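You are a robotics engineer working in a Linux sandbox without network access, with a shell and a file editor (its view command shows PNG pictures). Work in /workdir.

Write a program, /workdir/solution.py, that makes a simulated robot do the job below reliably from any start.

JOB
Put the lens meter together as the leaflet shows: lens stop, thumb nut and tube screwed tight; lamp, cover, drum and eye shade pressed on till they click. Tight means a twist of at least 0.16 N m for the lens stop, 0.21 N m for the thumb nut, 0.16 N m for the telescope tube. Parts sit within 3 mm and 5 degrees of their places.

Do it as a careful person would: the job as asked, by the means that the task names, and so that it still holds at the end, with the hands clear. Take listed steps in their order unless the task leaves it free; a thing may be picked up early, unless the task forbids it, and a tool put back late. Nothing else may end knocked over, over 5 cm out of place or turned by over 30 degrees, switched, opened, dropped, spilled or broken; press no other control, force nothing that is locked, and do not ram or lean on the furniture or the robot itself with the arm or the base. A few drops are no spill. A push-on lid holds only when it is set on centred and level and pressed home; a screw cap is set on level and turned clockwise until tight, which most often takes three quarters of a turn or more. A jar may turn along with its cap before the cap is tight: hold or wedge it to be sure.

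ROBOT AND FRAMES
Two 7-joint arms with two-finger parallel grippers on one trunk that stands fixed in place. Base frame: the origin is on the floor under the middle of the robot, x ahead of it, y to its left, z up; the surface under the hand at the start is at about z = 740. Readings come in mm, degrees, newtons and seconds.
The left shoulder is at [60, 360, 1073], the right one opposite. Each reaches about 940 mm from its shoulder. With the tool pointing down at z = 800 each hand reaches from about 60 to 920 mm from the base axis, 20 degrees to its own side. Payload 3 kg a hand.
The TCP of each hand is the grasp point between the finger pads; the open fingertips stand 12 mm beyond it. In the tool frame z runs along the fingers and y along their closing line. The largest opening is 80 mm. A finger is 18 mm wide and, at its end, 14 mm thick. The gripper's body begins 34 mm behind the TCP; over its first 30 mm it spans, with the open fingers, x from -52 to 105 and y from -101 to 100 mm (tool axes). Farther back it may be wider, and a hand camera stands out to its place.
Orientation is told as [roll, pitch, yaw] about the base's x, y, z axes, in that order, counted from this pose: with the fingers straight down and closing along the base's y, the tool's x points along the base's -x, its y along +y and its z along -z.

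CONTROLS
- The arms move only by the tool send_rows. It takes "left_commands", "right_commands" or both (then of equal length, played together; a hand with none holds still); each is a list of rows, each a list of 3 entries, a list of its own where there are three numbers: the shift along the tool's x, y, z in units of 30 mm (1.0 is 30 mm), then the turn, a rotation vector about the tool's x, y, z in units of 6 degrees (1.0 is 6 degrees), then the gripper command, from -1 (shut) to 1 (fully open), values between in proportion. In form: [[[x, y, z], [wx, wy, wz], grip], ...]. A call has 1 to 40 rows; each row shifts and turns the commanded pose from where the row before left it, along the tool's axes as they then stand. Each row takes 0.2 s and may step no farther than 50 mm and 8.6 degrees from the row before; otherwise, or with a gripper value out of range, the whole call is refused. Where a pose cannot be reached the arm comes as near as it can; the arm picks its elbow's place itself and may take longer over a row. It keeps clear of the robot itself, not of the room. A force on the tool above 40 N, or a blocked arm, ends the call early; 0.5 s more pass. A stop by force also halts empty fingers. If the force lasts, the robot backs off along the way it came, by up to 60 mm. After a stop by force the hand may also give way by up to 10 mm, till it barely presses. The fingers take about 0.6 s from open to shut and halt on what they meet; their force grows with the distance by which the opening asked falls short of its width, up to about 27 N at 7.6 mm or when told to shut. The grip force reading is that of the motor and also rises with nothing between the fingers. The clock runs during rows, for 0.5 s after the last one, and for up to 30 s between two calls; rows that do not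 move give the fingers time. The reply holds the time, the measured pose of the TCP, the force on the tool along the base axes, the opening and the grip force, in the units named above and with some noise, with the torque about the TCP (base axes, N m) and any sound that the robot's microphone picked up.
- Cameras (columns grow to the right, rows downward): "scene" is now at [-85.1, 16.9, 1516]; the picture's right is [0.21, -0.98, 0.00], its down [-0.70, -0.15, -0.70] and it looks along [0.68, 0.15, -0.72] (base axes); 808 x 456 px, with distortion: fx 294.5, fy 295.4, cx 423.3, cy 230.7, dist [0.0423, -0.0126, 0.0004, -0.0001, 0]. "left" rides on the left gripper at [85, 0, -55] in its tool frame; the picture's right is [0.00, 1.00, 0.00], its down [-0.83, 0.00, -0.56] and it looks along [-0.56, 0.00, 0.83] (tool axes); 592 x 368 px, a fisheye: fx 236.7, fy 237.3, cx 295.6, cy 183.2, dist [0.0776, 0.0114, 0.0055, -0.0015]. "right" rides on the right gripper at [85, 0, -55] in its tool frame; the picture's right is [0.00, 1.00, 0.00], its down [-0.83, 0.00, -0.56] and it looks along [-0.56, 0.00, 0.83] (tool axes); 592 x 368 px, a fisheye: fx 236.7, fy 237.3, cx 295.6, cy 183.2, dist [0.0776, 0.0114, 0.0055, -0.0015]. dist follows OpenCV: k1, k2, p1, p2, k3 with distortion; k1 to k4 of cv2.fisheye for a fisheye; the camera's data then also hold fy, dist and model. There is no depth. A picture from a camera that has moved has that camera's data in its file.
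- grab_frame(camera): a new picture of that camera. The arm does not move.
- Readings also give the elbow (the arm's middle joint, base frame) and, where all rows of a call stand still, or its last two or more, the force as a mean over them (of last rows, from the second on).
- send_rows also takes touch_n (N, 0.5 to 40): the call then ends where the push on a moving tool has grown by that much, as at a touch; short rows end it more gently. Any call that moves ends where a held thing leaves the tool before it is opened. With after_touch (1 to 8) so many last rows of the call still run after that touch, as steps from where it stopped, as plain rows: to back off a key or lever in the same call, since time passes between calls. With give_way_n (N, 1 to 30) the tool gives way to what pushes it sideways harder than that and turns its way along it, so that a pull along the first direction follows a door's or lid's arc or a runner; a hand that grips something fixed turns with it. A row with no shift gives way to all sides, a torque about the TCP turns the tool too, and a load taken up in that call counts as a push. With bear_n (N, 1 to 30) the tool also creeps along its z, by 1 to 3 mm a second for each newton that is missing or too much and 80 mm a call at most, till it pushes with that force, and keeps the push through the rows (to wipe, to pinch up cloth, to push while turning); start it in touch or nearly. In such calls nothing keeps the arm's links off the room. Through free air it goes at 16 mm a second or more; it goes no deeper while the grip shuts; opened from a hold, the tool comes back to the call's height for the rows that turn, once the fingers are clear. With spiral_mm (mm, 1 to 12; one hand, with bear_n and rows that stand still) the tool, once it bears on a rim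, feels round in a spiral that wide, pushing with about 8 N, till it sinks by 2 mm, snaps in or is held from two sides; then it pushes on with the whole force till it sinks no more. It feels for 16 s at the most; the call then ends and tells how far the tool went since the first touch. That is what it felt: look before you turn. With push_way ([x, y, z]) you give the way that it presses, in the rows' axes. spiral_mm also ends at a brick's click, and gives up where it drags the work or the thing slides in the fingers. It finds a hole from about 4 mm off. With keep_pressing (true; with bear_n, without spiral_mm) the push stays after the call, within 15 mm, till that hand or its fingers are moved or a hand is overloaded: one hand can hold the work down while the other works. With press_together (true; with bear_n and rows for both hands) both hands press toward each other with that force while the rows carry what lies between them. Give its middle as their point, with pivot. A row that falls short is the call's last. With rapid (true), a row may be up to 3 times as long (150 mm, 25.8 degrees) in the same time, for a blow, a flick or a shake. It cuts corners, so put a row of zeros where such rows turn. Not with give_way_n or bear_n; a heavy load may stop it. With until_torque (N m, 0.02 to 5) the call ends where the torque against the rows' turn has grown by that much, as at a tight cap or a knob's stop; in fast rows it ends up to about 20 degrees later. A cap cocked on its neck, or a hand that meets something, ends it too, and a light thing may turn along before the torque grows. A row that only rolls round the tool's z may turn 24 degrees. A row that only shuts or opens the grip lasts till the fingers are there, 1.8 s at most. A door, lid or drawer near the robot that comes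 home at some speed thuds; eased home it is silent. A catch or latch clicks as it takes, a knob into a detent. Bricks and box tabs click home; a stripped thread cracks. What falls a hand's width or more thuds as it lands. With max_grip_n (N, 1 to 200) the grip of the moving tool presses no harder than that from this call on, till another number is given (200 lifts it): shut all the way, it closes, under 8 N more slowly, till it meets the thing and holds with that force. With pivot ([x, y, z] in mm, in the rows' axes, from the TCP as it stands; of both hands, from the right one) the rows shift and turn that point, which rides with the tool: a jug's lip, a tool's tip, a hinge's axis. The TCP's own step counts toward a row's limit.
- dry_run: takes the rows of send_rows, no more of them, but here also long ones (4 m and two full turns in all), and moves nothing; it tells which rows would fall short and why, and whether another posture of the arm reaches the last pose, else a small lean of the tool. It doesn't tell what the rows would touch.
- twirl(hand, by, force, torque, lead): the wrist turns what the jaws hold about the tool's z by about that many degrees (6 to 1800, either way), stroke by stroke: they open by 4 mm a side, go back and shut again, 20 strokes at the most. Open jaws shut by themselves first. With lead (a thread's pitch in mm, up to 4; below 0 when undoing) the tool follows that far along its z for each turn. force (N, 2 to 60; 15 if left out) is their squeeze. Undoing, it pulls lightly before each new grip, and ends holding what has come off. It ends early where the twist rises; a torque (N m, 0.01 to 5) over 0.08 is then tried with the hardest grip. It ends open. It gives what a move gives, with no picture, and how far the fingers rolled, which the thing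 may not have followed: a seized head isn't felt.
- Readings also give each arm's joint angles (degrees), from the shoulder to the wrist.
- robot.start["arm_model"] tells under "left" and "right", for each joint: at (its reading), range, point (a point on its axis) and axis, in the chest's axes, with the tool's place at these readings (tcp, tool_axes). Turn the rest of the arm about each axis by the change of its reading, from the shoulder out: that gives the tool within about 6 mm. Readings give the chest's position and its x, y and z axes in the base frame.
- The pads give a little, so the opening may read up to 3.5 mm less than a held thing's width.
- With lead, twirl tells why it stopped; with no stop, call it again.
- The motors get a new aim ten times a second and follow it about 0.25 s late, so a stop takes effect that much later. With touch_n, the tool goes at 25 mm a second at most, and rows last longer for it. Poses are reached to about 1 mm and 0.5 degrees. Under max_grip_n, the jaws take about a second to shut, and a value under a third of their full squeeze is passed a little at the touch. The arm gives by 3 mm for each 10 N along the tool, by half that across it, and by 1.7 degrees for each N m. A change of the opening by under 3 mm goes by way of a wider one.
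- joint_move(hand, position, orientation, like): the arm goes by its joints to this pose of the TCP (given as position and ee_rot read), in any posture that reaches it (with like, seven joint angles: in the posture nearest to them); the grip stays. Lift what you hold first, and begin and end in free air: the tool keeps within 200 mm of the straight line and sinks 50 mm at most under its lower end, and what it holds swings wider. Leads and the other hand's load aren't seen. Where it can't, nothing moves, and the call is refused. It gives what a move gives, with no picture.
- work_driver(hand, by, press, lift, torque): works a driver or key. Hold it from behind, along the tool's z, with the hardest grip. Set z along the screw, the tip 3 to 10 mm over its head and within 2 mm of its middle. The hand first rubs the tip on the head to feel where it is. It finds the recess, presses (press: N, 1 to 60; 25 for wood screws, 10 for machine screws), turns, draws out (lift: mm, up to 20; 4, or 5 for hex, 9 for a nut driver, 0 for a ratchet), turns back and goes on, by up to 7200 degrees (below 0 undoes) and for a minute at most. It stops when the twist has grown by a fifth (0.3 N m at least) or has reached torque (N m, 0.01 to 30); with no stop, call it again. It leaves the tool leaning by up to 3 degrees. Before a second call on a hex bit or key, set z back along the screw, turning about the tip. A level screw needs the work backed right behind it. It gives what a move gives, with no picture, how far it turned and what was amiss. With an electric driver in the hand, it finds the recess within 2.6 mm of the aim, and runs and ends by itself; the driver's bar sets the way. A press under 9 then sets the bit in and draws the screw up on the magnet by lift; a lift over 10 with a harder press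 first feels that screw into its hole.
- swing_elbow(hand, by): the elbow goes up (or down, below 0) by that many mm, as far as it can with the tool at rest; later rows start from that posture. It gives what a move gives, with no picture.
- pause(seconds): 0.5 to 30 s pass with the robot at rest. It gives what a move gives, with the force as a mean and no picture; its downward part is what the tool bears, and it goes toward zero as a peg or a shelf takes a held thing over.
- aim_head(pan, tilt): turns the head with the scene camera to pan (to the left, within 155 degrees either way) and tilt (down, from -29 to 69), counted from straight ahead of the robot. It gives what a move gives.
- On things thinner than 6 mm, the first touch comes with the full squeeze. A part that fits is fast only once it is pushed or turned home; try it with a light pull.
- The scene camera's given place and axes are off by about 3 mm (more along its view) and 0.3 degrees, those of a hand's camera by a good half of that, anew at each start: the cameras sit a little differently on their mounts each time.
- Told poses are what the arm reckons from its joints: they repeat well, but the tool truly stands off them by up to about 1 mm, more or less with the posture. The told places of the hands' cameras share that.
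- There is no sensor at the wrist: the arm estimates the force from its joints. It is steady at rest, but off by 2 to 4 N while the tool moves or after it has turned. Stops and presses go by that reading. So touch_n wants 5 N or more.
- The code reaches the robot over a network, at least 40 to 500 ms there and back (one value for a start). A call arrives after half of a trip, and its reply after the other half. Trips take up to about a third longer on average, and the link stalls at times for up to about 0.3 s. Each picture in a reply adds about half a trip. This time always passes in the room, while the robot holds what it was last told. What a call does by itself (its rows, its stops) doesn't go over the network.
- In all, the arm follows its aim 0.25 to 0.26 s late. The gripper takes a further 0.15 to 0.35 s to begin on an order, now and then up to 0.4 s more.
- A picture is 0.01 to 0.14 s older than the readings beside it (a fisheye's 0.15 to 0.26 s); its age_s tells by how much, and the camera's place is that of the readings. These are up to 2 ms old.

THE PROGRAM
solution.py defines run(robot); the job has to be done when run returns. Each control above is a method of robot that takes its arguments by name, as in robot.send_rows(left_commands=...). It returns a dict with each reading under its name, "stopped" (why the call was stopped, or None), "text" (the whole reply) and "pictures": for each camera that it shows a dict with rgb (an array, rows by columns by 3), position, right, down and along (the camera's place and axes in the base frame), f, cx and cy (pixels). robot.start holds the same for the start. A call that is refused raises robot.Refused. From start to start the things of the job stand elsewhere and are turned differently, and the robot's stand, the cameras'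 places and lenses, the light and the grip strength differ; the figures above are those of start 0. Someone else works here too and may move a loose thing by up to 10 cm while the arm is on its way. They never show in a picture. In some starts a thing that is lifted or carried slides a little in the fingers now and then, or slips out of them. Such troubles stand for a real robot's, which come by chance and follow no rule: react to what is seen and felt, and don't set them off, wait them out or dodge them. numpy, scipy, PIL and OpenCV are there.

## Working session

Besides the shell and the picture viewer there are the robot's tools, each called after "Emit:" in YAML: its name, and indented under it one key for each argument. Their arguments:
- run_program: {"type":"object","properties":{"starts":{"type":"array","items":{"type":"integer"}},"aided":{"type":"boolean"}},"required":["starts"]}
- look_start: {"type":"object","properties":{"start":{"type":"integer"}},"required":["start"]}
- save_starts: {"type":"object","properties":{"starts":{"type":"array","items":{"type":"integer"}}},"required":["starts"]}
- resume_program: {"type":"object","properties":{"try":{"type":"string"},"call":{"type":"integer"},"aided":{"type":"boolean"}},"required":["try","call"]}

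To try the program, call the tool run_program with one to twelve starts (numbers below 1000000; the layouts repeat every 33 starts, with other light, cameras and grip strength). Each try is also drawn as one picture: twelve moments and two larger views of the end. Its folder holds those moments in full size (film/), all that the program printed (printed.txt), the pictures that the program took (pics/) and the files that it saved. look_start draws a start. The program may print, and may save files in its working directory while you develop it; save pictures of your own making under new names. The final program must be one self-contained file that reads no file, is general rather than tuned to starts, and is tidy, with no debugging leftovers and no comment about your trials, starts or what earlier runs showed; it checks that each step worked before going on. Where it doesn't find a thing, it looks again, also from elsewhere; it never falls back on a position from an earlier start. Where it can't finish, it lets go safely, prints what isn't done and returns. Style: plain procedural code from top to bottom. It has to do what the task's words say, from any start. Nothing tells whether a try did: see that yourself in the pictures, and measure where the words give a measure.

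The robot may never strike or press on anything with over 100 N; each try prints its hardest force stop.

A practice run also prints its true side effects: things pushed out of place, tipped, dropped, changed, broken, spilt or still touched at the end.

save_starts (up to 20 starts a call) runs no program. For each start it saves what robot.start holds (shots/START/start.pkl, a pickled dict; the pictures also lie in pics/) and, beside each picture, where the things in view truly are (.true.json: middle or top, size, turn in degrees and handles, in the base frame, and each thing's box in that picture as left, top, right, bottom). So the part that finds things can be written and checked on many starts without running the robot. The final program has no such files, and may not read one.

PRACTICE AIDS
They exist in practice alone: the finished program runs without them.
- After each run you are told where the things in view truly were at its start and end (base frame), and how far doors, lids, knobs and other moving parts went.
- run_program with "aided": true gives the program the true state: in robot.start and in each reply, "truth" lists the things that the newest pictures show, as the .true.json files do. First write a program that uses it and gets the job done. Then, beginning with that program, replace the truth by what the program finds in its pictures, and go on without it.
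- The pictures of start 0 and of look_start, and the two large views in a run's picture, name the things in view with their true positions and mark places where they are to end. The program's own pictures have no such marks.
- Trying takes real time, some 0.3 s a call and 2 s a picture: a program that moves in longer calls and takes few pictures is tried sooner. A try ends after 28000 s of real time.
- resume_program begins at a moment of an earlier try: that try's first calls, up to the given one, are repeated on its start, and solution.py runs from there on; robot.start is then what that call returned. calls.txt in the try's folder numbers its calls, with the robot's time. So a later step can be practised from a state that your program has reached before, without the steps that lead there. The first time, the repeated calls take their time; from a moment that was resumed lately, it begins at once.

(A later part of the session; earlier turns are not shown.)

```bash
cd /workdir && cat src/f_plan.py src/g_survey.py
```

```text
# ---------------------------------------------------------------- the leaflet's steps

# The part, its seat in the base's frame, and the height at which it first meets the meter.
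STEPS = [
    ("lamp", (0, -7, 52), 65),
    ("battery", (-54, -69, 9), 43),
    ("battery", (-32, -69, 9), 43),
    ("wheel", (0, -7, 40), 77),
    ("cover", (-43, -69, 40), 59),
    ("drum", (-54, -11, 40), 51),
    ("stop", (0, -7, 53), 77),
    ("table", (0, 30, 88), 102),
    ("pad", (58, -42, 40), 45),
    ("arm", (58, 5, 72), 97),
    ("pin", (58, -23, 72), 84),
    ("pin", (58, -42, 72), 84),
    ("pin", (58, -61, 72), 84),
    ("bridge", (0, 71, 124.5), 167),
    ("nut", (0, 71, 150.5), 167),
    ("tube", (0, -7, 125), 134),
    ("eyepiece", (0, -7, 157), 170),
    ("shade", (0, -7, 183), 189),
]
PRESSED = {"lamp", "cover", "drum", "shade"}

# For each thread: the twist in N m that makes it tight, its length in turns, and the
# grips in N that run it down and that finish it.
THREADS = {"stop": (0.16, 3, 10, 15), "nut": (0.21, 6.3, 17, 32), "tube": (0.16, 3, 10, 15)}

# How far a felt twist may be off, and the least twist that slipping fingers give for each N of grip.
TWIST_NOISE = 0.15
TWIST_PER_NEWTON = 0.0075

# How far over its seat a part is let go: a thread is yet to be turned, and the others sink
# by themselves. The shade is pressed on only afterwards, since the eyepiece under it is loose.
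LET_GO = {"battery": 2, "wheel": 8, "stop": 6, "nut": 8, "tube": 6, "shade": 2.5}

# How far the fingers stand apart to press on a part that has no top in its middle.
STRADDLE = {"wheel": 38, "arm": 13, "bridge": 20, "nut": 14, "tube": 20, "shade": 26}

# Where a part is held: x, y, least and greatest height, the closing line and the width there.
GRIPS = {
    "lamp": [(0, 0, 15, 24, "y", 16)],
    "battery": [(0, 0, 36, 48, "y", 14)],
    "wheel": [(0, 0, 3, 12, "y", 56)],
    "cover": [(x, 0, 7, 23, "y", 29) for x in (0, -18, 18)] + [(0, 0, 7, 23, "x", 53)],
    "drum": [(0, 0, 7, 20, "y", 33)],
    "stop": [(0, 0, 16, 29, "y", 33)],
    "table": [(x, 0, 3, 18, "y", 14) for x in (0, -25, 25, -45, 45, -48, 48)]
    + [(x, 0, 0, 18, "z", 18) for x in (0, -45, 45)],
    "pad": [(0, y, 6.6, 14, "x", 18) for y in (0, -10, 10)] + [(0, y, 2, 14, "x", 18) for y in (0, -21, 21)]
    + [(0, 0, low, 14, "y", 56) for low in (2, 6.6)],
    "arm": [(0, 0, 2.5, 20, "x", 20), (0, -30, 2.5, 12, "x", 16), (0, -64, 2.5, 12, "x", 16),
            (0, 0, 13.2, 20, "y", 20), (0, -30, 0, 12, "z", 12), (0, -64, 0, 12, "z", 12)],
    "pin": [(0, 0, 13.5, 25.6, "y", 10)],
    "bridge": [(0, 0, 12, 26, "y", 42), (0, -5, 10, 26, "x", 72), (0, -38, 2, 10, "x", 32),
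               (0, -78, 2, 10, "x", 40)],
    "tube": [(0, 0, 24, 45, "y", 32)],
    "nut": [(0, 0, 3, 15, "y", 29.5)],
    "eyepiece": [(0, 0, 15.5, 26, "y", 29.6)],
    "shade": [(0, 0, 2.5, 15, "y", 38)],
}

# Further holds, by which a part is only turned over or moved to more room.
SPARE_GRIPS = {
    "lamp": [(0, 0, 0, 24, "z", 24)],
    "battery": [(0, 0, 0, 12, "y", 14), (0, 0, 0, 48, "z", 48)],
    "wheel": [(-20, 0, 0, 12, "z", 12)],
    "drum": [(-5, 0, 0, 20, "z", 20)],
    "stop": [(0, 0, 0, 13, "y", 33), (-4, 0, 0, 45, "z", 45)],
    "pin": [(0, 0, 0, 25.6, "z", 25.6)],
    "tube": [(0, 0, 9, 22, "y", 32), (-8, 0, 0, 45, "z", 45)],
    "nut": [(-3, 0, 0, 15, "z", 15)],
    "eyepiece": [(-4, 0, 0, 32, "z", 32)],
    "shade": [(-14, 0, 0, 15, "z", 15)],
}
CLOSING = {"x": turn(z=90), "y": np.eye(4), "z": turn(x=90)}

# The hand leans about its closing line by these angles from any side of a part.
LEANS = (0, 8, 16, 24, 32, 41, 49, 58, 66, 74, 82)
SLANTS = list(itertools.product((-32, -24, -16, -8, 0, 8, 16, 24, 32), (-25, 0, 25)))

# The lines of the mat, by their x, on which parts are set down.
MAT_LINES = range(-110, 130, 15)

NO_MOVE = {"costs": [np.inf], "least": 0}

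# ---------------------------------------------------------------- choosing grips


def spins(count):
    return np.array([turn(z=360 * i / count) for i in range(count)])


def like_poses(kind, pose):
    """The poses in which a part looks as it does in this one, with the same side up."""
    if abs(pose[2, 2]) < 0.99 or kind in LOPSIDED:
        return pose[None]
    return pose @ spins(36 if kind in ROUND else 2)


def meets(kind, pose, opening):
    """Whether the hand, at a pose in a part's frame and open so far, meets that part."""
    across, along, deep = carry(inverse(pose), corners(kind)).T
    return np.any((deep < -31) | ((abs(across) < 10) & (abs(along) > opening / 2) & (deep < 12.5)))


def grip_cost(kind, grip, hold):
    """A cost that grows as the pads cover less of a hold; infinite if they cover too little."""
    x, y, low, high, _, width = hold
    across, _, deep = carry(inverse(grip), np.linspace((x, y, low), (x, y, high), 40)).T
    covered = np.mean((abs(across) < 9) & (abs(deep - 2.5) < 9.5)) * (high - low)
    lever = np.linalg.norm(middle(kind)[:2] - [x, y])
    return np.inf if covered < 4 else max(0, 9 - covered) / 2 + lever / 20 + max(0, width - 56) / 8


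def grips(kind, source, target, seats=False, slants=((0, 0),)):
    """The ways to hold a part from above in two poses, of which the second may be its seat, as a table of columns.

    "grip" is the tool's pose in the part's frame. "onset" is the same before the fingers shut; it
    differs by a slant, a roll and a swivel, that the part gives in to as it is squeezed.
    """
    found, leans = [], np.add.outer((0, 90, 180, 270), LEANS).ravel()
    x, y, low, high, *line = GRIPS[kind][0]
    spare = [] if seats else SPARE_GRIPS.get(kind, []) + [(x, y, low + off, high + off, *line) for off in (-7, 7)]
    for hold, flip, lean in itertools.product(GRIPS[kind] + spare, (0, 180), leans):
        x, y, low, high, closing, width = hold
        centre = shift(x, y, (low + high) / 2)
        facing = CLOSING[closing] @ turn(z=flip) @ turn(y=lean) @ DOWN
        axes = np.array([(pose @ facing)[2, :3] for pose in (source, target)])
        if np.any(abs(axes[:, 1]) > (0.65, 0.22)) or axes[:, 2].max() > -0.1:
            continue
        tilt = np.degrees(np.arccos(np.minimum(1, -axes[:, 2]))).mean()
        for roll, swivel in slants:
            up, skew = source[2, :3], np.hypot(roll, swivel * (not even(kind, source)))
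            slant = centre @ turn(*up * swivel) @ turn(*np.cross(up, facing[:3, 1]) * roll) @ inverse(centre)
            grip, opening = centre @ facing, min(80, width + 9 + 4 * round(skew / 10))
            tips = lattice((-9, 9), (-opening / 2 - 14, opening / 2 + 14), 12)
            for pose, bent, least in 2 * [(source, slant, -99), (target, np.eye(4), low if seats else -99)]:
                floor = max((corners(kind) @ pose[2, :3]).min() + 1.3, least)
                lift = max(0, floor - (carry(bent @ grip, tips) @ pose[2, :3]).min())
                grip = shift(*pose[2, :3] * lift / np.cos(np.radians(roll))) @ grip
            cost = grip_cost(kind, grip, hold) + tilt / 13 + skew / 4 + 4 * (hold in spare)
            if cost < np.inf and not meets(kind, grip, width + 2) and not meets(kind, slant @ grip, opening):
                found.append((grip, slant @ grip, width, opening, cost))
    return dict(zip(("grip", "onset", "width", "opening", "cost"), map(np.array, zip(*found))))


def holds(maps, poses, tools, openings):
    """What it costs each hand to have each of the tool poses, given in a part's frame, at each pose of the part."""
    tools = poses.reshape(-1, 4, 4) @ tools[:, None]
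    costs = np.zeros((len(HANDS), *tools.shape[:2]))
    for opening in set(openings):
        some = np.broadcast_to((openings == opening)[:, None], tools.shape[:2])
        costs[:, some] = crowding(maps, tools[some], opening)
    free = np.isfinite(costs[0])
    if free.any():
        costs[:, free] += [strain(hand, maps, tools[free]) for hand in HANDS]
    return costs.reshape(*costs.shape[:2], *poses.shape[:2])


def cheapest(choices, costs, count):
    costs = costs.min((0, 2, 3)) + choices["cost"]
    kept = costs.argsort()[:np.clip(np.isfinite(costs).sum(), 1, count)]
    return {name: column[kept] for name, column in choices.items()}


def best_move(kind, maps, sources, targets, onward, slants=((0, 0),)):
    """The cheapest way to take a part from a source to a target, and what it costs from each source.

    Both are rows of like poses; onward is the cost that remains from each target, or None at the seat.
    """
    choices = grips(kind, sources[0, 0], targets[0, 0], onward is None, slants)
    if not choices:
        return dict(NO_MOVE, costs=np.full(len(sources), np.inf))
    if len(sources) == 1 < len(targets):
        choices = cheapest(choices, holds(maps, sources, choices["onset"], choices["opening"]), 16)
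    if len(targets) == 1 < len(sources):
        choices = cheapest(choices, holds(maps, targets, choices["grip"], choices["width"] + 6), 16)
    puts = holds(maps, targets, choices["grip"], choices["width"] + 6) + choices["cost"][:, None, None]
    steepness = np.degrees(np.arccos(np.clip(-choices["grip"][:, 2, 2], -1, 1)))
    puts += np.maximum(0, steepness - 40)[:, None, None] / 2 if onward is None else onward[:, None]
    costs = holds(maps, sources, choices["onset"], choices["opening"]) + puts.min((2, 3), keepdims=True)
    costs[int(NOW["hand"] == "left")] += 0.3
    hand, grip, *source = np.unravel_index(costs.argmin(), costs.shape)
    return {"costs": costs.min((0, 1, 3)), "least": puts.min(), "hand": HANDS[hand], "seats": onward is None,
            "from": sources[tuple(source)], "to": targets.reshape(-1, 4, 4)[puts[hand, grip].argmin()],
            **{name: column[grip] for name, column in choices.items()}}


def free_spots(kind, maps, xs, count):
    """The roomiest places for a part on the lines of the mat with these x."""
    spots = carry(NOW["mat"], lattice(xs, np.arange(-330, 331, 15))).reshape(-1, 3)
    room, tall = [cv2.distanceTransform(np.uint8(maps[0] <= TABLE_Z + height), cv2.DIST_L2, 3)[cells(spots)]
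                  for height in (1, 60)]
    room -= np.linalg.norm(corners(kind) - middle(kind), axis=1).max()
    merit = np.minimum(room, 60) / 20 + np.minimum(tall, 150) / 40 - np.where(room < 8, np.inf, 0)
    for hand in HANDS:
        reach = np.linalg.norm(spots - shoulder(hand), axis=1)
        merit -= np.clip(reach - 720, 0, 150) / 100 + np.maximum(520 - reach, 0) / 50
    found = []
    while len(found) < count and np.isfinite(merit.max()):
        found.append(spots[merit.argmax()])
        merit[np.linalg.norm(spots - found[-1], axis=1) < 130] = -np.inf
    return found


def spread_over(kind, rest, spots):
    """Rows of like poses for a part in a rest, on each of the spots and turned every way."""
    rest = shift(*-carry(rest, middle(kind))[:2]) @ rest
    yaws = spins(36)[:36 // len(like_poses(kind, rest)):2]
    return np.array([like_poses(kind, shift(*spot) @ yaw @ rest) for spot in spots for yaw in yaws])


def stations(kind, pose, maps):
    """Where a part may be set down on its way, upright first: for each rest, rows of like poses."""
    standing_up, *lying = rests(kind)
    spots, useful = free_spots(kind, maps, MAT_LINES, 3), [standing_up]
    if pose[2, 2] < 0.8:
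        spots = spots[:2] + free_spots(kind, maps, [-136], 2)
        if not grips(kind, pose, standing_up):
            useful += [rest for rest in lying if grips(kind, rest, standing_up) and grips(kind, pose, rest)]
        useful.append(max(lying, key=lambda rest: rest[2, :3] @ pose[2, :3]))
    return [spread_over(kind, rest, spots) for rest in useful if spots]


def cost_of(move):
    return move["costs"][0]


def plan(part, seat, due=True):
    """The best move of a part: to its seat if it is due, or to a rest from where it gets there; else None."""
    kind, pose, maps = part["kind"], part["pose"], relief(but=part)
    here = like_poses(kind, pose)[None]
    goals = [(like_poses(kind, NOW["base"] @ shift(*seat) @ shift(z=LET_GO.get(kind, 0)))[None], None)]
    lies_flat = nearest_rest(kind, pose)[2, :3] @ pose[2, :3] > 0.9995
    best = best_move(kind, maps, here, *goals[0]) if due and lies_flat else NO_MOVE
    if not cost_of(best) < min(best["least"] + 5, 11):
        for there in stations(kind, pose, maps):
            goals.append((there, 3 + np.min([best_move(kind, maps, there, *goal)["costs"] for goal in goals], 0)))
            best = min(best, best_move(kind, maps, here, *goals[-1]), key=cost_of)
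    if cost_of(best) > 24 and goals[1:]:
        best = min(best, best_move(kind, maps, here, *goals[-1], SLANTS), key=cost_of)
    return best if cost_of(best) < np.inf else None
# ---------------------------------------------------------------- looking over the bench

# Spots of the mat, from left to right, over which a hand takes its first and its further pictures.
FIRST_SPOTS = [(-85, 270), (40, 200), (-85, 0), (40, -200), (-85, -290)]
FURTHER_SPOTS = [(0, 460), (-170, 330), (230, 230), (-170, 0), (170, 0), (120, -230), (-170, -330), (50, -480)]

# Spots of the meter that a hand looks at for a part that fell onto it.
METER_SPOTS = [(0, -48, 50), (-58, 45, 55), (58, 50, 55), (0, 35, 145)]


def wake(robot):
    """Note how the robot stands; give the views that it starts with."""
    start = robot.start
    chest = shift(*start["chest position"])
    chest[:3, :3] = np.array(start["chest axes"]).T
    NOW.update(robot=robot, reading=start, chest=chest, creases={}, cast={}, hand="left", load=None, heard="",
               mat=None, base=None, loose=[], traces=[], placed=None, fitted=[], undone=[],
               opening={hand: 80 for hand in HANDS}, failed={hand: [] for hand in HANDS})
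    NOW["aim"] = {hand: tool(hand) for hand in HANDS}
    NOW["arms"] = {hand: dict(start["arm_model"][hand], tool=inverse(chest) @ tool(hand)) for hand in HANDS}
    views = [make_view(name, picture, NOW["aim"].get(name, told_pose(picture)), 80)
             for name, picture in start["pictures"].items()]
    NOW["mount"] = {view["name"]: inverse(view["tool"]) @ told_pose(view) for view in views}
    return views


def head_views():
    """Pictures from the head to both sides, with the hands out of the way."""
    views = []
    for hand in HANDS:
        glide(hand, parking(hand))
    for pan in (30, -30, 0):
        call("aim_head", pan=pan, tilt=45)
        picture = ask("grab_frame", camera="scene")["pictures"]["scene"]
        views.append(make_view("scene", picture, told_pose(picture), 80))
    return views


def views_from(stands):
    """A picture from each of the hands and tool poses that can be reached."""
    views = []
    for hand, pose in stands:
        try:
            take_turn(hand)
            travel(hand, pose, 80)
            views.append(look(hand))
        except Setback as setback:
            print(f"Setback: {setback}.")
            note("VIEW SETBACK", setback)  #dbg
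            rise(hand, 40)
    return views


def overview():
    poses = [shift(*carry(NOW["mat"], (*spot, 250))) @ DOWN for spot in FIRST_SPOTS]
    lefts = np.clip(sum(pose[1, 3] > 0 for pose in poses), 1, len(poses) - 1)
    lifts = np.maximum(0, sunk(relief()[-1], np.array(poses), fingers(80)) + 30)
    return views_from((HANDS[int(i >= lefts)], shift(z=lifts[i]) @ pose) for i, pose in enumerate(poses))


def viewpoints(point, height, count):
    """Hands and tool poses, at least so high over a point, that show it from different sides."""
    maps, screens = relief(), standing()
    leans, lifts, yaws = np.array(list(itertools.product((0, -20, 20), (0, 50, 110), range(0, 360, 20)))).T
    poses = np.array([shift(*point) @ turn(z=yaw) @ turn(y=-lean) @ shift(z=height + lift) @ DOWN
                      for lean, lift, yaw in zip(leans, lifts, yaws)])
    rays = unit((poses @ NOW["mount"]["left"])[:, :3, 3] - point)
    hidden = np.any([cast(solids, pose, point, rays)[1] >= 0 for solids, pose in screens], 0)
    costs = np.array([trouble(hand, maps, poses, 80) for hand in HANDS])
    costs += 3 * crowding(maps, shift(z=-15) @ poses, 80) + lifts / 40 + abs(leans) / 20 + 30 * hidden
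    stands = []
    while len(stands) < count and costs.min() < (20 if stands else 50):
        hand, best = np.unravel_index(costs.argmin(), costs.shape)
        stands.append((HANDS[hand], poses[best]))
        costs += np.interp(abs(wrapped(yaws - yaws[best])), (0, 40, 100), (30, 6, 0))
        costs[1 - hand] += 4
    return sorted(stands, key=lambda stand: (stand[0], wound(*stand)))


def enclosed(solids, points):
    found = np.zeros(len(points), bool)
    for solid in solids:
        _, x, y, a, b, bottom, top, _ = solid
        east, north, up = abs(points - [x, y, (bottom + top) / 2]).T
        within = (east < a / 2) & (north < b / 2) if square(solid) else np.hypot(east, north) < (a + b) / 2
        found[within & (up < (top - bottom) / 2)] = not hollow(solid)
    return found


def taken(kind, pose):
    """Whether the room that a part needs at the pose is taken by the bench, the meter or a part already known."""
    low, high = corners(kind).min(0), corners(kind).max(0)
    points = np.array(list(itertools.product(*np.linspace(low + 1, high - 1, 12).T)))
    points = carry(pose, points[enclosed(SHAPES[kind], points)])
    return any(enclosed(solids, carry(inverse(at), points)).mean() > 0.2
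               for solids, at in [(FIXTURES[:2], NOW["mat"]), *standing()])


def wanted():
    """The kinds of the parts that are neither on the meter nor known to lie anywhere."""
    kinds = [kind for kind, _, _ in STEPS[len(NOW["fitted"]) + (NOW["placed"] is not None):]]
    for part in NOW["loose"]:
        kinds.remove(part["kind"])
    return kinds


def sightings(views, fallen, within=on_bench):
    """Score, kind and pose of what looks like a wanted part on the bench, upright or else fallen, best first."""
    found = []
    for kind in sorted(set(wanted())):
        poses = [shift(z=TABLE_Z) @ rest for rest in rests(kind)[:None if fallen else 1]]
        found += [(score, kind, pose) for score, pose in candidates(views, kind, poses, standing(), within)]
    return sorted(found, key=lambda entry: -entry[0])


def adopt(found, least):
    for score, kind, pose in sorted(found, key=lambda entry: -entry[0]):
        if score > least and kind in wanted() and not taken(kind, pose):
            NOW["loose"].append({"kind": kind, "pose": pose})
            note_part("found", score, kind, pose)  #dbg


def close_sightings(views, point):
    """Like sightings, in close views around a point, for parts that lie in any way."""
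    def within(place):
        return on_bench(place) and np.linalg.norm((place - point)[:2]) < 100

    screens = standing()
    found = [(kind, pose) for score, kind, pose in sightings(views, True, within) if score > 0.3]
    askew = [(kind, pose) for kind in sorted(set(wanted())) for pose in tumbled(views, kind, screens, within)]
    found += [(kind, freed(views, kind, pose, screens, (5, 4, 3, 2, 1.5))) for kind, pose in found + askew]
    found = [(evidence(views, kind, pose, screens), kind, pose) for kind, pose in found]
    return [(score, kind, settled(views, kind, pose)) for score, kind, pose in found if score > 0.35]


def search(leads):
    """Look closely at each lead, a kind and a point, while that kind is wanted."""
    visited = []
    for kind, point in leads:
        if kind in wanted() and all(np.linalg.norm(point - old) > 45 for old in visited):
            note("  inspect", point, DEV["n"])  #dbg
            visited.append(point)
            views = views_from(viewpoints(point, 100, 3))
            found = close_sightings(views, point)
            [note_part("     maybe", *f) for f in sorted(found, key=lambda e: -e[0])[:2]]  #dbg
            adopt(found, 0.48)


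def hints(views):
    """The strong and the weak leads that the views give."""
    found = [(score, kind, carry(pose, middle(kind))) for score, kind, pose in sightings(views, True)
             if score > 0.33 and not taken(kind, pose)]
    [note("     lead", round(f[0], 2), *f[1:]) for f in found[:3]]  #dbg
    return [entry[1:] for entry in found if entry[0] > 0.5], [entry[1:] for entry in found if entry[0] <= 0.5][:5]


def further_views():
    points = carry(NOW["mat"], [(*spot, 20) for spot in FURTHER_SPOTS])
    stands = [stand for point in points for stand in viewpoints(point, 200, 1)]
    return views_from(sorted(stands, key=lambda stand: stand[0]))


def leaflet_in(views):
    """The pose in which the views show the foot of the meter's leaflet, or None."""
    pose = NOW["leaflets"][0] @ turn(y=27)
    for moves, yaws in (spread(75, 51), range(-8, 9, 2)), (spread(8, 17), np.arange(-1.5, 1.6, 0.5)):
        score, pose = best_match(views, "leaflet", [spun(pose, pose[:3, 3], yaw) for yaw in yaws], standing(), moves)
    pose = fit(SHAPES["leaflet"], pose, views, [5, 5, 0, 0, 0, 2], (3, 2, 1.5), screens=standing())[0]
    note("leaflet", round(score, 2), (inverse(NOW["mat"]) @ pose)[:2, 3], (yaw_of(pose) - yaw_of(NOW["mat"])).round(1))  #dbg
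    return pose @ turn(y=-27) if score > 0.35 else None


def base_in(views):
    """The pose in which the views show the base, or None."""
    found = [] if NOW["base"] is None else [refined(views, "base", NOW["base"], [])]
    if not found or found[0][0] < 0.5:
        found += candidates(views, "base", [shift(z=TABLE_Z)], [])
    note("base scores", [round(f[0], 2) for f in found])  #dbg
    return max([(0.35, None), *found], key=lambda entry: entry[0])[1]


def locate(name, finder, views):
    """The pose that a finder gives for the views, or else for these and further ones."""
    pose = finder(views)
    if pose is None:
        pose = finder(views + further_views())
    if pose is None:
        raise Setback(f"the {name} is not in sight")
    return pose


def take_stock(views):
    """Check where the base and the loose parts are, and search for those that are missing."""
    NOW["base"] = locate("base", base_in, views)
    for part in list(NOW["loose"]):
        score, pose = refined(views, part["kind"], part["pose"], standing(but=part), 3)
        if score < 0.45 or apart(pose, part["pose"])[0] > 5:
            note_part("  gone", score, part["kind"], pose)  #dbg
            forget(part)
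    strong, weak = hints(views)
    on_meter = [(kind, carry(NOW["base"], spot)) for kind in wanted() for spot in METER_SPOTS]
    search(strong + NOW["traces"] + weak + on_meter)
    if wanted():
        search(sum(hints(further_views()), []))
    note("missing", wanted())  #dbg


def note_mat(pose):
    NOW.update(mat=pose, leaflets=[pose @ shift(*foot) for foot in LEAFLETS])


def survey(views):
    """Find the mat, the base, the leaflet and the parts that stand ready."""
    mat = find_mat(views)
    if mat is None:
        mat = find_mat(head_views())
    if mat is None:
        raise Setback("the work mat is not in sight")
    note_mat(mat)
    views = overview()
    if {view["name"] for view in views} != set(HANDS):
        raise Setback("the hands do not get over the mat")
    learn_cast(views)
    for hand in HANDS:
        calibrate([view for view in views if view["name"] == hand])
    note_mat(fit(SHAPES["mat"], mat, views, [20, 20, 0, 0, 0, 3], (8, 5, 3, 2))[0])
    NOW["base"] = locate("base", base_in, views)
    NOW["leaflets"][0] = locate("leaflet", leaflet_in, views)
    adopt(sightings(views, False), 0.5)
    if wanted():
        take_stock(views)
```

```bash
cd /workdir && cat src/h_job.py
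```

```text
# ---------------------------------------------------------------- picking up and laying down


def pick(part, move):
    """Find a part exactly, from above and from close by, and take hold of it."""
    hand, kind, width = move["hand"], part["kind"], move["width"]
    screens, above = standing(but=part), shift(z=100) @ move["from"] @ move["onset"]
    take_turn(hand)
    travel(hand, above, 80 if sunk(relief()[-1], [above], fingers(80))[0] < -10 else move["opening"])
    forget(part)
    views = [look(hand)]
    pose = refined(views, kind, move["from"], screens)[1]
    note("  above", round(presence(views[-1], kind, pose, screens), 2), (pose - move["from"])[:2, 3])  #dbg
    show(views[-1], kind + " above", [(SHAPES[kind], pose)])  #dbg
    if presence(views[-1], kind, pose, screens) < 0.38:
        raise Setback(f"the {kind} is not where it was")
    NOW["opening"][hand] = move["opening"]
    clear = carry(pose, corners(kind))[:, 2].max() + 18 - (pose @ move["onset"])[2, 3]
    glide(hand, shift(z=clear) @ pose @ move["onset"])
    views.append(look(hand))
    slack = [3, 3, 0.05, 0, 0, 0 if even(kind, pose) else 5]
    old = pose  #dbg
    pose = fit(SHAPES[kind], pose, views, slack, (4, 3, 2, 1.5), screens=screens)[0]
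    note("  near", round(presence(views[-1], kind, pose, screens), 2), (pose - old)[:2, 3])  #dbg
    show(views[-1], kind + " near", [(SHAPES[kind], pose)])  #dbg
    if presence(views[-1], kind, pose, screens) < 0.3:
        raise Setback(f"the {kind} is not where it was")
    glide(hand, shift(z=clear - 2) @ pose @ move["onset"])
    if push(hand, clear - 2, 9, 4) and tool(hand)[2, 3] > (pose @ move["onset"])[2, 3] + 2:
        NOW["failed"][hand].append(tool(hand))
        raise Setback(f"the hand met something on its way to the {kind}")
    set_fingers(hand, 0, max_grip_n=200)
    off, felt = inverse(tool(hand)) @ pose @ move["onset"], float(reading(hand, "gripper_width"))
    note("  width", felt, "off", off[:3, 3], turn_of(off))  #dbg
    slanted = move["opening"] > width + 9
    if not -5.5 < felt - width < (7 if slanted else 2):
        NOW["failed"][hand].append(tool(hand))
        set_fingers(hand, max(felt, width) + 8)
        raise Setback(f"the fingers did not shut on the {kind} as meant")
    off = shift(off[0, 3], 0, off[2, 3]) @ turn(y=turn_of(off)[1])
    NOW["load"] = {"kind": kind, "width": felt, "held": off @ inverse(move["grip"])}
    if slanted:
        rise(hand, 12)
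        view, helds = look(hand), off @ inverse(way(move["grip"], move["onset"], np.linspace(0, 1, 13)))
        scores = [evidence([view], kind, view["tool"] @ held, []) - 0.004 * i for i, held in enumerate(helds)]
        NOW["load"]["held"] = helds[np.argmax(scores)]
        note("  slant", np.array(scores))  #dbg
    show(look(hand), kind + " held", [(SHAPES[kind], tool(hand) @ NOW["load"]["held"])])  #dbg


def let_go(hand):
    NOW["load"] = None
    relax(hand)
    set_fingers(hand, reading(hand, "gripper_width") + 8)


def lay_down(hand, pose):
    """Lower the held part onto the bench at the pose, and leave it there."""
    kind = NOW["load"]["kind"]
    travel(hand, shift(z=14) @ pose @ inverse(NOW["load"]["held"]))
    push(hand, 14.3, 6)
    let_go(hand)
    NOW["loose"].append({"kind": kind, "pose": pose})
    rise(hand, 50)


def set_aside(hand):
    """Lay the held part on a free spot of the mat, the same way up as it is held."""
    kind, held, maps = NOW["load"]["kind"], NOW["load"]["held"], relief()
    spots = free_spots(kind, maps, MAT_LINES, 3) + free_spots(kind, maps, [-136], 2)
    poses = spread_over(kind, nearest_rest(kind, tool(hand) @ held), spots).reshape(-1, 4, 4)
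    costs = trouble(hand, maps, poses @ inverse(held), NOW["load"]["width"] + 8) + np.linspace(0, 5, len(poses))
    if not np.isfinite(costs).any():
        raise Setback(f"there is no room to lay the {kind} down")
    lay_down(hand, poses[costs.argmin()])


# ---------------------------------------------------------------- putting in place


def check_hold(view):
    """See how the part sits in the fingers, and allow for it if it has slid down."""
    load, at = NOW["load"], view["tool"]
    kind, expected = load["kind"], at @ load["held"]
    ray = unit(carry(load["held"], middle(kind)) - NOW["mount"][view["name"]][:3, 3])
    if at[2, :3] @ ray > -0.87:
        slides = np.arange(0, 10.1, 0.5)
        scores = np.array([evidence([view], kind, shift(z=-slide) @ expected, []) for slide in slides])
        if scores.max() > scores[:2].max() + 0.1:
            expected = shift(z=-slides[scores.argmax()]) @ expected
            note("  SLID", slides[scores.argmax()], scores[0].round(2), scores.max().round(2))  #dbg
    frame = at @ turn(y=np.degrees(np.arctan2(ray[0], ray[2])))
    slack = [2, 0.3, 0.05, 0, 0 if kind in ROUND else 0.5, 0]
    pose = fit(SHAPES[kind], expected, [view], slack, (5, 3, 2, 1.5, 1.5), frame)[0]
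    change = inverse(at) @ pose @ inverse(load["held"])  #dbg
    note("  in hand", round(presence(view, kind, pose, []), 2), change[:3, 3], turn_of(change)[1].round(1), view["width"])  #dbg
    show(view, kind + " hold", [(SHAPES[kind], pose)])  #dbg
    if np.any(np.greater(apart(pose, expected), (2.5, 3))) or presence(view, kind, pose, []) < 0.27:
        raise Setback(f"the {kind} sits askew in the fingers")
    load["held"] = inverse(at) @ pose


def sight_base(view, screens, point):
    """Correct the base's pose by a close view, most exactly at a point of it."""
    frame, start = NOW["base"] @ shift(*point), NOW["base"]
    for reach in (0, 12, 30):
        if reach:
            start = refined([view], "base", NOW["base"], screens, reach)[1]
        start = shift(z=TABLE_Z - start[2, 3]) @ start
        pose, share = fit(solids_of("base"), start, [view], [3, 3, 1, 0.1, 0.1, 2], (6, 4, 3, 2, 1.5), frame, screens)
        change = inverse(frame) @ pose @ inverse(NOW["base"]) @ frame  #dbg
        note("  base", round(share, 2), change[:3, 3], turn_of(change))  #dbg
        show(view, "base", [*screens, (solids_of("base"), pose)])  #dbg
        if share > 0.5 - reach / 400:
            NOW["base"] = shift(*carry(pose, point)) @ turn(z=yaw_of(pose)) @ shift(*np.negative(point))
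            return
    raise Setback("the base is not where it was")


def clicked():
    return NOW["heard"].rfind("snap") > NOW["heard"].rfind("pop")


def insert(hand, kind, goal):
    """Push the held part down till the tool is at the goal, feeling for the way; tell whether it got there."""
    NOW["heard"] = ""
    snaps = kind in PRESSED and kind not in LET_GO
    beyond = 7 if snaps or kind in THREADS else 0 if kind in LET_GO else 3
    push(hand, tool(hand)[2, 3] - goal[2, 3] + beyond, 7)
    note("  down", (tool(hand) - goal)[:3, 3], reading(hand, "wrist_force"), NOW["heard"])  #dbg
    if tool(hand)[2, 3] > goal[2, 3] + (0 if kind == "tube" else 5 if snaps else 2.4) and not clicked():
        play(hand, [NOW["aim"][hand]] * 5, bear_n=8, spiral_mm=3, push_way=(-goal[2, :3]).tolist())
        relax(hand)
        note("  spiral", (tool(hand) - goal)[:3, 3])  #dbg
    if snaps and not clicked() and tool(hand)[2, 3] < goal[2, 3] + 5:
        push(hand, 10, 16, 1.2)
        note("  press", (tool(hand) - goal)[:3, 3])  #dbg
    return clicked() or tool(hand)[2, 3] < goal[2, 3] + 2.7


def put(move, seat, entry):
    """Carry the held part over its seat, set it in and let go."""
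    hand, load = move["hand"], NOW["load"]
    kind, seated = load["kind"], inverse(NOW["base"]) @ move["to"]
    clear = entry - seated[2, 3]
    travel(hand, shift(z=clear + 12) @ move["to"] @ inverse(load["held"]))
    for twitch in (0, 1, -1):
        view = look(hand)
        check_hold(view)
        sight_base(view, [(SHAPES[kind], view["tool"] @ load["held"])], (*seat[:2], entry))
        goal = NOW["base"] @ seated @ turn(z=0.6 * twitch) @ inverse(load["held"])
        glide(hand, shift(z=clear + 2.5) @ goal)
        if insert(hand, kind, goal):
            NOW["placed"] = shift(z=-LET_GO.get(kind, 0)) @ seated
            let_go(hand)
            rise(hand, 40)
            return
        rise(hand, goal[2, 3] + clear + 12 - tool(hand)[2, 3])
        glide(hand, shift(z=clear + 12) @ goal)
    NOW["failed"][hand].append(goal)
    raise Setback(f"the {kind} did not go home")


def tamp(kind, seated, force):
    """Press on a part that sits on the meter with the fingertips; give how far it then stands over its seat."""
    leans = np.repeat(np.arange(-48, 49, 8), 4)
    tips = np.array([shift(z=corners(kind)[:, 2].max()) @ turn(z=90 * i) @ turn(y=lean) @ DOWN
                     @ shift(9 * np.sign(lean), 0, -12) for i, lean in enumerate(leans)])
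    poses, opening = like_poses(kind, NOW["base"] @ seated), STRADDLE.get(kind, 2)
    costs = holds(relief(), poses[None], tips, np.full(len(tips), opening))[:, :, 0] + abs(leans[:, None]) / 13
    costs[int(NOW["hand"] == "left")] += 2
    if costs.min() == np.inf:
        raise Setback(f"there is no room to press on the {kind}")
    side, tip, pose = np.unravel_index(costs.argmin(), costs.shape)
    hand, goal = HANDS[side], poses[pose] @ tips[tip]
    take_turn(hand)
    travel(hand, shift(z=40) @ goal, opening)
    push(hand, 44 + 0.3 * force, force)
    relax(hand)
    gap = tool(hand)[2, 3] - goal[2, 3]
    note("  tamp", (tool(hand) - goal)[:3, 3])  #dbg
    rise(hand, 35)
    return gap


# ---------------------------------------------------------------- screwing tight


def stroke_room(kind, seat):
    """The hand that best turns a part on its seat: its pose there in mid stroke, half the stroke, its opening."""
    pose = NOW["base"] @ shift(*seat)
    choices = grips(kind, pose, pose, seats=True)
    costs = holds(relief(), like_poses(kind, pose)[None], choices["grip"], choices["width"] + 8)[:, :, 0]
    counts = np.arange(2, 18)
    costs = np.array([np.max([np.roll(costs, -i, 2) for i in range(count + 1)], 0) + 30 / count for count in counts])
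    costs += 2 * choices["cost"][:, None]
    costs[:, int(NOW["hand"] == "left")] += 2
    if costs.min() == np.inf:
        raise Setback(f"there is no room to turn the {kind}")
    count, hand, grip, first = np.unravel_index(costs.argmin(), costs.shape)
    half = 5 * counts[count]
    note("  strokes", HANDS[hand], half, "lean", np.degrees(np.arcsin(choices["grip"][grip][2, 0])).round(), "cost", costs.min().round(1))  #dbg
    return HANDS[hand], turn(z=10 * first + half) @ choices["grip"][grip], half, choices["width"][grip] + 8


def swing(hand, grip, axis, yaw, height, step=20):
    """Turn the tool about a vertical axis, in steps, to a yaw and a height counted from a grip."""
    start = wrapped(yaw_of(NOW["aim"][hand]) - yaw_of(grip)), NOW["aim"][hand][2, 3] - grip[2, 3]
    stages = np.linspace(start, (yaw, height), int(abs(yaw - start[0]) / step) + 2)[1:]
    poses = [shift(z=z) @ spun(grip, axis, angle) for angle, z in stages]
    play(hand, poses + poses[-1:], rapid=True)


def twist(hand, count):
    """The torque about the vertical, as a mean of so many readings."""
    torques = [reading(hand, "wrist_torque")[2]]
    for _ in range(count - 1):
        call("pause", seconds=0.5)
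        torques.append(reading(hand, "wrist_torque")[2])
    return np.mean(torques)


def tighten(hand, grip, axis, half, height, opening, need):
    """Turn on in small steps with the hardest grip.

    Give the twist that the part surely stands up to, and whether it stood still while its corners
    forced the fingers apart, which takes a twist in proportion to their squeeze.
    """
    yaws = np.arange(min(half, 24), -min(half, 24) - 1, -3)
    swing(hand, grip, axis, yaws[0], height)
    slack = twist(hand, 3)
    set_fingers(hand, 0, max_grip_n=200)
    squeeze, widths = reading(hand, "grip_force"), []
    twists = []  #dbg
    for yaw in yaws[1:]:
        swing(hand, grip, axis, yaw, height)
        widths.append(reading(hand, "gripper_width"))
        twists.append(twist(hand, 1) - slack)  #dbg
        stands = widths[-1] > min(widths) + 0.55
        if stands or twist(hand, 1) - slack > 2.8 * need:
            break
    wound_up = twist(hand, 4)
    set_fingers(hand, opening)
    felt = wound_up - twist(hand, 4)
    note("  tighten", round(felt, 2), len(twists), round(max(twists), 2), round(widths[-1] - min(widths), 1))  #dbg
    note("     ", np.array(twists), np.array(widths), quiet=True)  #dbg
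    return max(felt - TWIST_NOISE, stands * TWIST_PER_NEWTON * squeeze), stands


def screw(kind, seat):
    """Run a part down its thread with a light grip, and tighten it; tell whether it is tight.

    Brisk strokes twist harder than slow ones. So a part that stands still before it is surely
    tight gets brisk strokes with a firm grip, and has to stand still after them too.
    """
    hand, hold, half, opening = stroke_room(kind, seat)
    need, turns, light, firm = THREADS[kind]
    height, left, stood = LET_GO[kind], 360 * turns + 30, False
    take_turn(hand)
    travel(hand, NOW["base"] @ shift(*seat) @ shift(z=45) @ hold, opening)
    for _ in range(8):
        sight_base(look(hand), [(SHAPES[kind], NOW["base"] @ shift(*seat) @ shift(z=height))], seat)
        grip, axis = NOW["base"] @ shift(*seat) @ hold, carry(NOW["base"], seat)
        glide(hand, shift(z=40) @ grip)
        glide(hand, shift(z=height) @ grip)
        count = int(np.ceil(left / 2 / half))
        for stroke in [left / count] * count:
            swing(hand, grip, axis, stroke / 2, height)
            set_fingers(hand, 0, max_grip_n=firm if stood else light)
            height = max(0, height - LET_GO[kind] / turns * stroke / 360)
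            swing(hand, grip, axis, -stroke / 2, height - 0.6, 24 if stood else 15)
            set_fingers(hand, opening, max_grip_n=200)
        sure, stands = tighten(hand, grip, axis, half, height, opening, need)
        rise(hand, 45)
        if sure > need or (stood and stands):
            return True
        left, stood = 600 if stands else 240, stood or stands
    return False


# ---------------------------------------------------------------- the job


def on_seat(kind, pose):
    """Whether the hand that has just let go of a part sees it at this pose on the meter."""
    view, screens = look(NOW["hand"]), [(solids_of("base"), NOW["base"])]
    moves = spread(0.7, 3, np.arange(-3, 12.1, 0.5))
    scores = match(view, kind, NOW["base"] @ pose, screens, moves)[0]
    note("  seated", round(scores.max(), 2), round(scores[moves[:, 2] < 3].max(), 2), moves[scores.argmax()])  #dbg
    show(view, kind + " done", [*screens, (SHAPES[kind], NOW["base"] @ pose)])  #dbg
    return scores[moves[:, 2] < 3].max() > max(0.3, scores.max() - 0.04)


def make_sure(kind, seated):
    """See, or else feel, that a part is home; one that is not is to be looked for and taken up again."""
    if on_seat(kind, seated) and (clicked() or kind not in PRESSED):
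        return
    for force in (14, 22, 30) if kind in PRESSED else (9, 9):
        gap = tamp(kind, seated, force)
        if clicked() if kind in PRESSED else abs(gap) < 3:
            return
        if gap < -3:
            break
    if kind in THREADS and gap > 0:
        NOW["undone"].append(f"the {kind} stands {gap:.0f} mm over its seat")
        return
    NOW["placed"] = None
    NOW["traces"].insert(0, (kind, carry(NOW["base"] @ seated, (0, 0, corners(kind)[:, 2].max()))))
    raise Setback(f"the {kind} is not home")


def next_move(kind, seat):
    """The part of a kind that is easiest to bring to the seat, or else a neighbour in its way, and its move."""
    parts = [part for part in NOW["loose"] if part["kind"] == kind]
    if not parts:
        raise Setback(f"no {kind} is in sight")
    options = [option for option in [(part, plan(part, seat)) for part in parts] if option[1]]
    if options:
        return min(options, key=lambda option: cost_of(option[1]))
    for other in sorted(NOW["loose"], key=lambda other: apart(other["pose"], parts[0]["pose"])[0]):
        if other["kind"] != kind and apart(other["pose"], parts[0]["pose"])[0] < 110:
            move = plan(other, next(step[1] for step in STEPS if step[0] == other["kind"]), due=False)
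            if move:
                return other, move
    for part in parts:
        forget(part)
    raise Setback(f"no hand can take the {kind} to its place")


def bring(kind, seat, entry):
    """Get a part of the kind onto its seat."""
    for part in [part for part in NOW["loose"] if part["kind"] == kind and kind not in PRESSED]:
        off = inverse(NOW["base"] @ shift(*seat)) @ like_poses(kind, part["pose"])
        if any(np.all(np.less(apart(pose, np.eye(4)), (2.5, 6))) for pose in off):
            forget(part)
            NOW["placed"] = shift(*seat)
            return
    for _ in range(5):
        part, move = next_move(kind, seat)
        note_route(part["kind"], move)  #dbg
        pick(part, move)
        if move["seats"]:
            put(move, seat, entry)
            return
        lay_down(move["hand"], move["to"])
    raise Setback(f"no grip was found that takes the {kind} to its place")


def fit_part(kind, seat, entry):
    if NOW["placed"] is None:
        bring(kind, seat, entry)
    tight = kind not in THREADS or screw(kind, seat)
    make_sure(kind, NOW["placed"])
    if not tight:
        NOW["undone"].append(f"the {kind} is not felt to be tight")
    NOW["fitted"].append((kind, seat))
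    NOW.update(placed=None, traces=[], failed={hand: [] for hand in HANDS})


def recover():
    """Lay down what the hand still holds, and get it clear."""
    hand = NOW["hand"]
    for _ in range(3):
        with contextlib.suppress(Setback):
            call("pause", seconds=1)
            width = float(reading(hand, "gripper_width"))
            if NOW["load"] and width > 2:
                NOW["load"]["width"] = width
                set_aside(hand)
                return
            if NOW["opening"][hand] == 0 and width > 2:
                let_go(hand)
            NOW["load"] = None
            rise(hand, 50)
            return
    NOW["load"] = None
    push(hand, tool(hand)[2, 3] - TABLE_Z - 14, 7, 4)
    let_go(hand)
    rise(hand, 50)


def assemble():
    for kind, seat, entry in STEPS[len(NOW["fitted"]):]:
        checkpoint(kind)  #dbg
        for attempt in range(7):
            try:
                if attempt:
                    checkpoint("stock")  #dbg
                    take_stock(overview())
                fit_part(kind, seat, entry)
                break
            except Setback as setback:
                print(f"Setback: {setback}.")
                note("SETBACK", DEV["n"], setback)  #dbg
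                recover()
        else:
            raise Setback(f"the {kind} could not be fitted")


def run(robot):
    try:
        if not resumed(robot):  #dbg
            survey(wake(robot))
        assemble()
    except Setback as setback:
        print(f"Stopped: {setback}.")
    for hand in HANDS if NOW["mat"] is not None else ():
        with contextlib.suppress(Setback):
            park(hand)
    missing = [f"the {kind} is not fitted" for kind, _, _ in STEPS[len(NOW["fitted"]):]]
    print("Not done: " + "; ".join(NOW["undone"] + missing) + "." if NOW["undone"] + missing else "All done.")
    note("RESULT", NOW["undone"], len(missing))  #dbg
    final_look()  #dbg
```

```bash
cd /workdir && cat dev/env.py dev/t15.py dev/w1.py dev/w2.py; cat dev/t14.py | head -60
```

```text
import glob, pickle, json, sys, os, time
for _f in sorted(glob.glob('/workdir/src/[a-z]_*.py')): exec(compile(open(_f).read(), _f, 'exec'))
np.set_printoptions(precision=2, suppress=True, linewidth=170)
def grid(ims, n):
    h=max(i.shape[0] for i in ims); w=max(i.shape[1] for i in ims)
    ims=[cv2.copyMakeBorder(np.ascontiguousarray(i),0,h-i.shape[0],0,w-i.shape[1],cv2.BORDER_CONSTANT) for i in ims]
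    while len(ims)%n: ims.append(np.zeros_like(ims[0]))
    return np.vstack([np.hstack(ims[i:i+n]) for i in range(0,len(ims),n)])
def lab(im,t):
    im=np.ascontiguousarray(im); cv2.putText(im,str(t),(3,14),0,0.45,(0,0,0),3); cv2.putText(im,str(t),(3,14),0,0.45,(0,255,255),1); return im
def rd(r,h):
    T=shift(*r[h+'_position']); T[:3,:3]=Rotation.from_euler('xyz',r[h+'_ee_rot'],degrees=True).as_matrix(); return T@DOWN
KIND={'meter base':'base','battery':'battery','axis wheel':'wheel','marker pad':'pad','lens table':'table','marker arm':'arm','marker pin':'pin','telescope bridge':'bridge','eyepiece':'eyepiece','battery cover':'cover','target lamp':'lamp','lens stop':'stop','power drum':'drum','thumb nut':'nut'}
def true_pose(t):
    k=KIND[t['name']]
    return k, shift(t['centre'][0],t['centre'][1],t['foot_top_z'][0])@turn(z=t['yaw'])@shift(0,{'arm':33,'bridge':38.5}.get(k,0))
def truths(s):
    th={(t['name'],tuple(t['centre'])):t for f in glob.glob(f'/workdir/shots/{s%33}/pics/*.true.json') for t in json.load(open(f))['things']}
    return [true_pose(t) for t in th.values()]
def init(s):
    import types
    d=pickle.load(open(f'/workdir/shots/{s}/start.pkl','rb')); NOW.clear()
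    return d,wake(types.SimpleNamespace(start=d))
def load8(s):
    def T(p,R):
        M=shift(*p); M[:3,:3]=R; return M
    return [dict(make_view(h,p,T(*q) if q else NOW['chest'],w),tag=t) for t,h,p,q,_,w in pickle.load(open(f'/workdir/runs/008_start{s}/pics.pkl','rb'))]
def draw(view,items,size=None,pad=8,screens=None,z=2):
    uvs=[outline(view,s,T,[own_hand(view)] if screens is None else screens)[1] for s,T in items]
    uv=np.vstack(uvs+[np.zeros((0,2))]); lo=np.zeros(2,int); hi=np.array(view['rgb'].shape[1::-1])
    if size and len(uv):
        lo=np.maximum(uv.min(0)-pad,0).astype(int); hi=(uv.max(0)+pad).astype(int)
    if size: z=size/max(hi-lo)
    im=cv2.resize(np.uint8(view['rgb'])[lo[1]:hi[1],lo[0]:hi[0],::-1],None,fx=z,fy=z,interpolation=cv2.INTER_CUBIC)
    for u in (uv-lo+0.5)*z-0.5: cv2.circle(im,tuple((u*16).astype(int)),9,(255,0,255),-1,cv2.LINE_AA,4)
    return np.ascontiguousarray(im[::-1,::-1])
S8=(0,1,2,4,6,9,11,31)
def note(*a,**k): pass
note_reply=note_view=note_miss=show=note
def world(s):
    "room from start pictures + truth"
    d,vs=init(s); NOW['mat']=pickle.load(open('/workdir/tmp/rooms.pkl','rb'))[s][0]
    NOW['reading']=d; NOW['chest']=shift(*d['chest position']); NOW['arms']={h:dict(d['arm_model'][h],tool=inverse(NOW['chest'])@tool(h)) for h in HANDS}
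    tr=truths(s); NOW['base']=[T for k,T in tr if k=='base'][0]; NOW['loose']=[dict(kind=k,pose=T) for k,T in tr if k!='base']; NOW['fitted']=[]; NOW['hand']='left'
class Views(dict):
    def __getitem__(self,n):
        v=dict.__getitem__(self,n); return dict(v,rgb=np.float32(cv2.imdecode(v['rgb'],1)))
def load(run):
    d=glob.glob(f'/workdir/runs/{run}')[0]; V=Views(); f=open(d+'/views.bin','rb')
    try:
        while 1: v=pickle.load(f); V[v['n']]=v
    except EOFError: pass
    _,S,N=pickle.load(open(d+'/views.pkl','rb')); NOW.clear(); NOW.update(N,creases={}); return V,S
def state(run,n):
    d=glob.glob(f'/workdir/runs/{run}')[0]; k=max(m for m in [int(f.split('_')[-1][:-4]) for f in glob.glob(d+'/ck_*')] if m<=n)
    NOW.update(pickle.load(open(f'{d}/ck_{k}.pkl','rb'))[0])
"""t15.py S.. : like t14, and how deep the open fingers reach into the part itself (from above)"""
from t14 import *
def selfhit(kind,p):
    pts=carry(p['from']@p['onset'],fingers(p['opening'])); rays=np.tile([0,0,-1.],(1,1))
    return max(100-cast(SHAPES[kind],p['from'],q+[0,0,100],rays)[0][0] for q in pts)
if __name__=='__main__':
  for s in map(int,sys.argv[1:]):
    real_world(s); t=time.time(); o=[]; miss=wanted()
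    for kind,seat,entry in STEPS:
        c=[p for p in NOW['loose'] if p['kind']==kind] or [dict(kind=kind,pose=shift(*free_spots(kind,relief(),[0],1)[0]))]
        p=plan(c[0],seat); h=selfhit(kind,p) if p else -99
        if p is None or p['costs'][0]>14 or h>-2: o.append(brief(kind,p)+(f'[w{p["width"]} hit {h:.1f}]' if h>-2 else ''))
        NOW['loose']=[q for q in NOW['loose'] if q is not c[0]]; NOW['fitted'].append((kind,seat))
    print(s,' '.join(o),round(time.time()-t),'s',miss or '',flush=True)
from env import *
def surveys(s):
    out=[]
    for d in sorted(glob.glob('/workdir/runs/0*_start*'),reverse=True):
        run=d.split('/')[-1]
        if int(d.split('start')[-1])%33==s and int(run[:3])>=16 and os.path.exists(d+'/views.pkl') and os.path.exists(d+'/views.bin') and glob.glob(d+'/ck_*'): out.append(run)
    return out
def survey_of(run):
    V,S=load(run); n=min(int(f.split('_')[-1][:-4]) for f in glob.glob(f'/workdir/runs/{run}/ck_*')); state(run,n)
    for k,v in NOW.pop('camera fix',{}).items(): NOW['mount'][k]=NOW['mount'].get(k,v)@v
    return [V[n] for n in sorted(V)[:5]]
if __name__=='__main__':
  SHAPES['leaflet']=[('box',1,0,2,421,0,297,'cream')]
  for s in map(int,sys.argv[1:]):
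    for run in surveys(s)[:2]:
        vs=survey_of(run); M=NOW['mat']; t=time.time(); sc=[(solids_of('base'),NOW['base'])]
        pose=M@shift(180,-171)@turn(y=27)
        for reach,yaws in ((40,range(-8,9,2)),(6,(-1,-0.5,0,0.5,1))):
            score,pose=best_match(vs[1:],'leaflet',[spun(pose,pose[:3,3],y) for y in yaws],sc,spread(reach,27 if reach>10 else 13))
        a=(inverse(M)@pose); pose,share=fit(SHAPES['leaflet'],pose,vs,[5,5,0,0,0,2],(3,2,1.5),screens=sc); b=inverse(M)@pose
        print(s,run,round(score,2),a[:2,3].round(),'->',b[:2,3].round(1),yaw_of(b).round(1),round(share,2),round(time.time()-t),flush=True)
        pickle.dump(pose,open(f'/workdir/tmp/leaf_{run}.pkl','wb'))
from w1 import *
out={}
for s in map(int,sys.argv[1:]):
    for run in surveys(s)[:3]:
        vs=survey_of(run); M=NOW['mat']; t=time.time(); NOW['loose']=[]
        M2,sh=fit(SHAPES['mat'],M,vs,[20,20,0,0,0,3],(12,8,8,5,5,3,2,2),screens=standing())
        note_mat(M); pose=leaflet_in(vs); b=inverse(M)@pose
        sc=best_match(vs,'leaflet',[pose@turn(y=27)],standing(),spread(1,3))[0]
        print(s,run.replace('_start','_'),round(sc,2),b[:2,3].round().astype(int),yaw_of(b).round(1),'mat',yaw_of(M).round(1),yaw_of(M2).round(1),(M2-M)[:2,3].round().astype(int),round(time.time()-t),flush=True)
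        pickle.dump(pose,open(f'/workdir/tmp/leaf_{run}.pkl','wb'))
"""t14.py S.. : plan all steps from the real survey of that layout"""
from env import *
def pitch(T): return np.degrees(np.arctan2(-T[2,0],-T[2,2]))
def real_world(s):
    for d in sorted(glob.glob('/workdir/runs/0*_start*'),reverse=True):
        if int(d.split('start')[-1])%33!=s or not glob.glob(d+'/ck_*') or int(d.split('/')[-1][:3])<16: continue
        n=min(int(f.split('_')[-1][:-4]) for f in glob.glob(d+'/ck_*')); N=pickle.load(open(f'{d}/ck_{n}.pkl','rb'))[0]
        if N['fitted']: continue
        NOW.clear(); NOW.update(N,creases={},traces=[],placed=None,failed={h:[] for h in HANDS}); NOW['loose']=[p for p in NOW['loose'] if on_bench(p['pose'][:3,3])]; return d
    world(s)
def brief(kind,p): return kind+':NONE' if p is None else f"{kind[:3]}:{p['hand'][0]}{pitch(p['from']@p['onset']):.0f}>{pitch(p['to']@p['grip']):.0f}"+('' if p['seats'] else 'VIA')+('' if np.allclose(p['grip'],p['onset']) else str(turn_of(p['onset']@inverse(p['grip'])).round()))+f"({p['costs'][0]:.0f})"
if __name__=='__main__':
  for s in map(int,sys.argv[1:]):
    real_world(s); t=time.time(); o=[]; miss=wanted()
    for kind,seat,entry in STEPS:
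        c=[p for p in NOW['loose'] if p['kind']==kind] or [dict(kind=kind,pose=shift(*free_spots(kind,relief(),[0],1)[0]))]
        p=plan(c[0],seat)
        if p is None or p['costs'][0]>9: o.append(brief(kind,p))
        NOW['loose']=[q for q in NOW['loose'] if q is not c[0]]; NOW['fitted'].append((kind,seat))
    print(s,' '.join(o),round(time.time()-t),'s',miss or '',flush=True)
```

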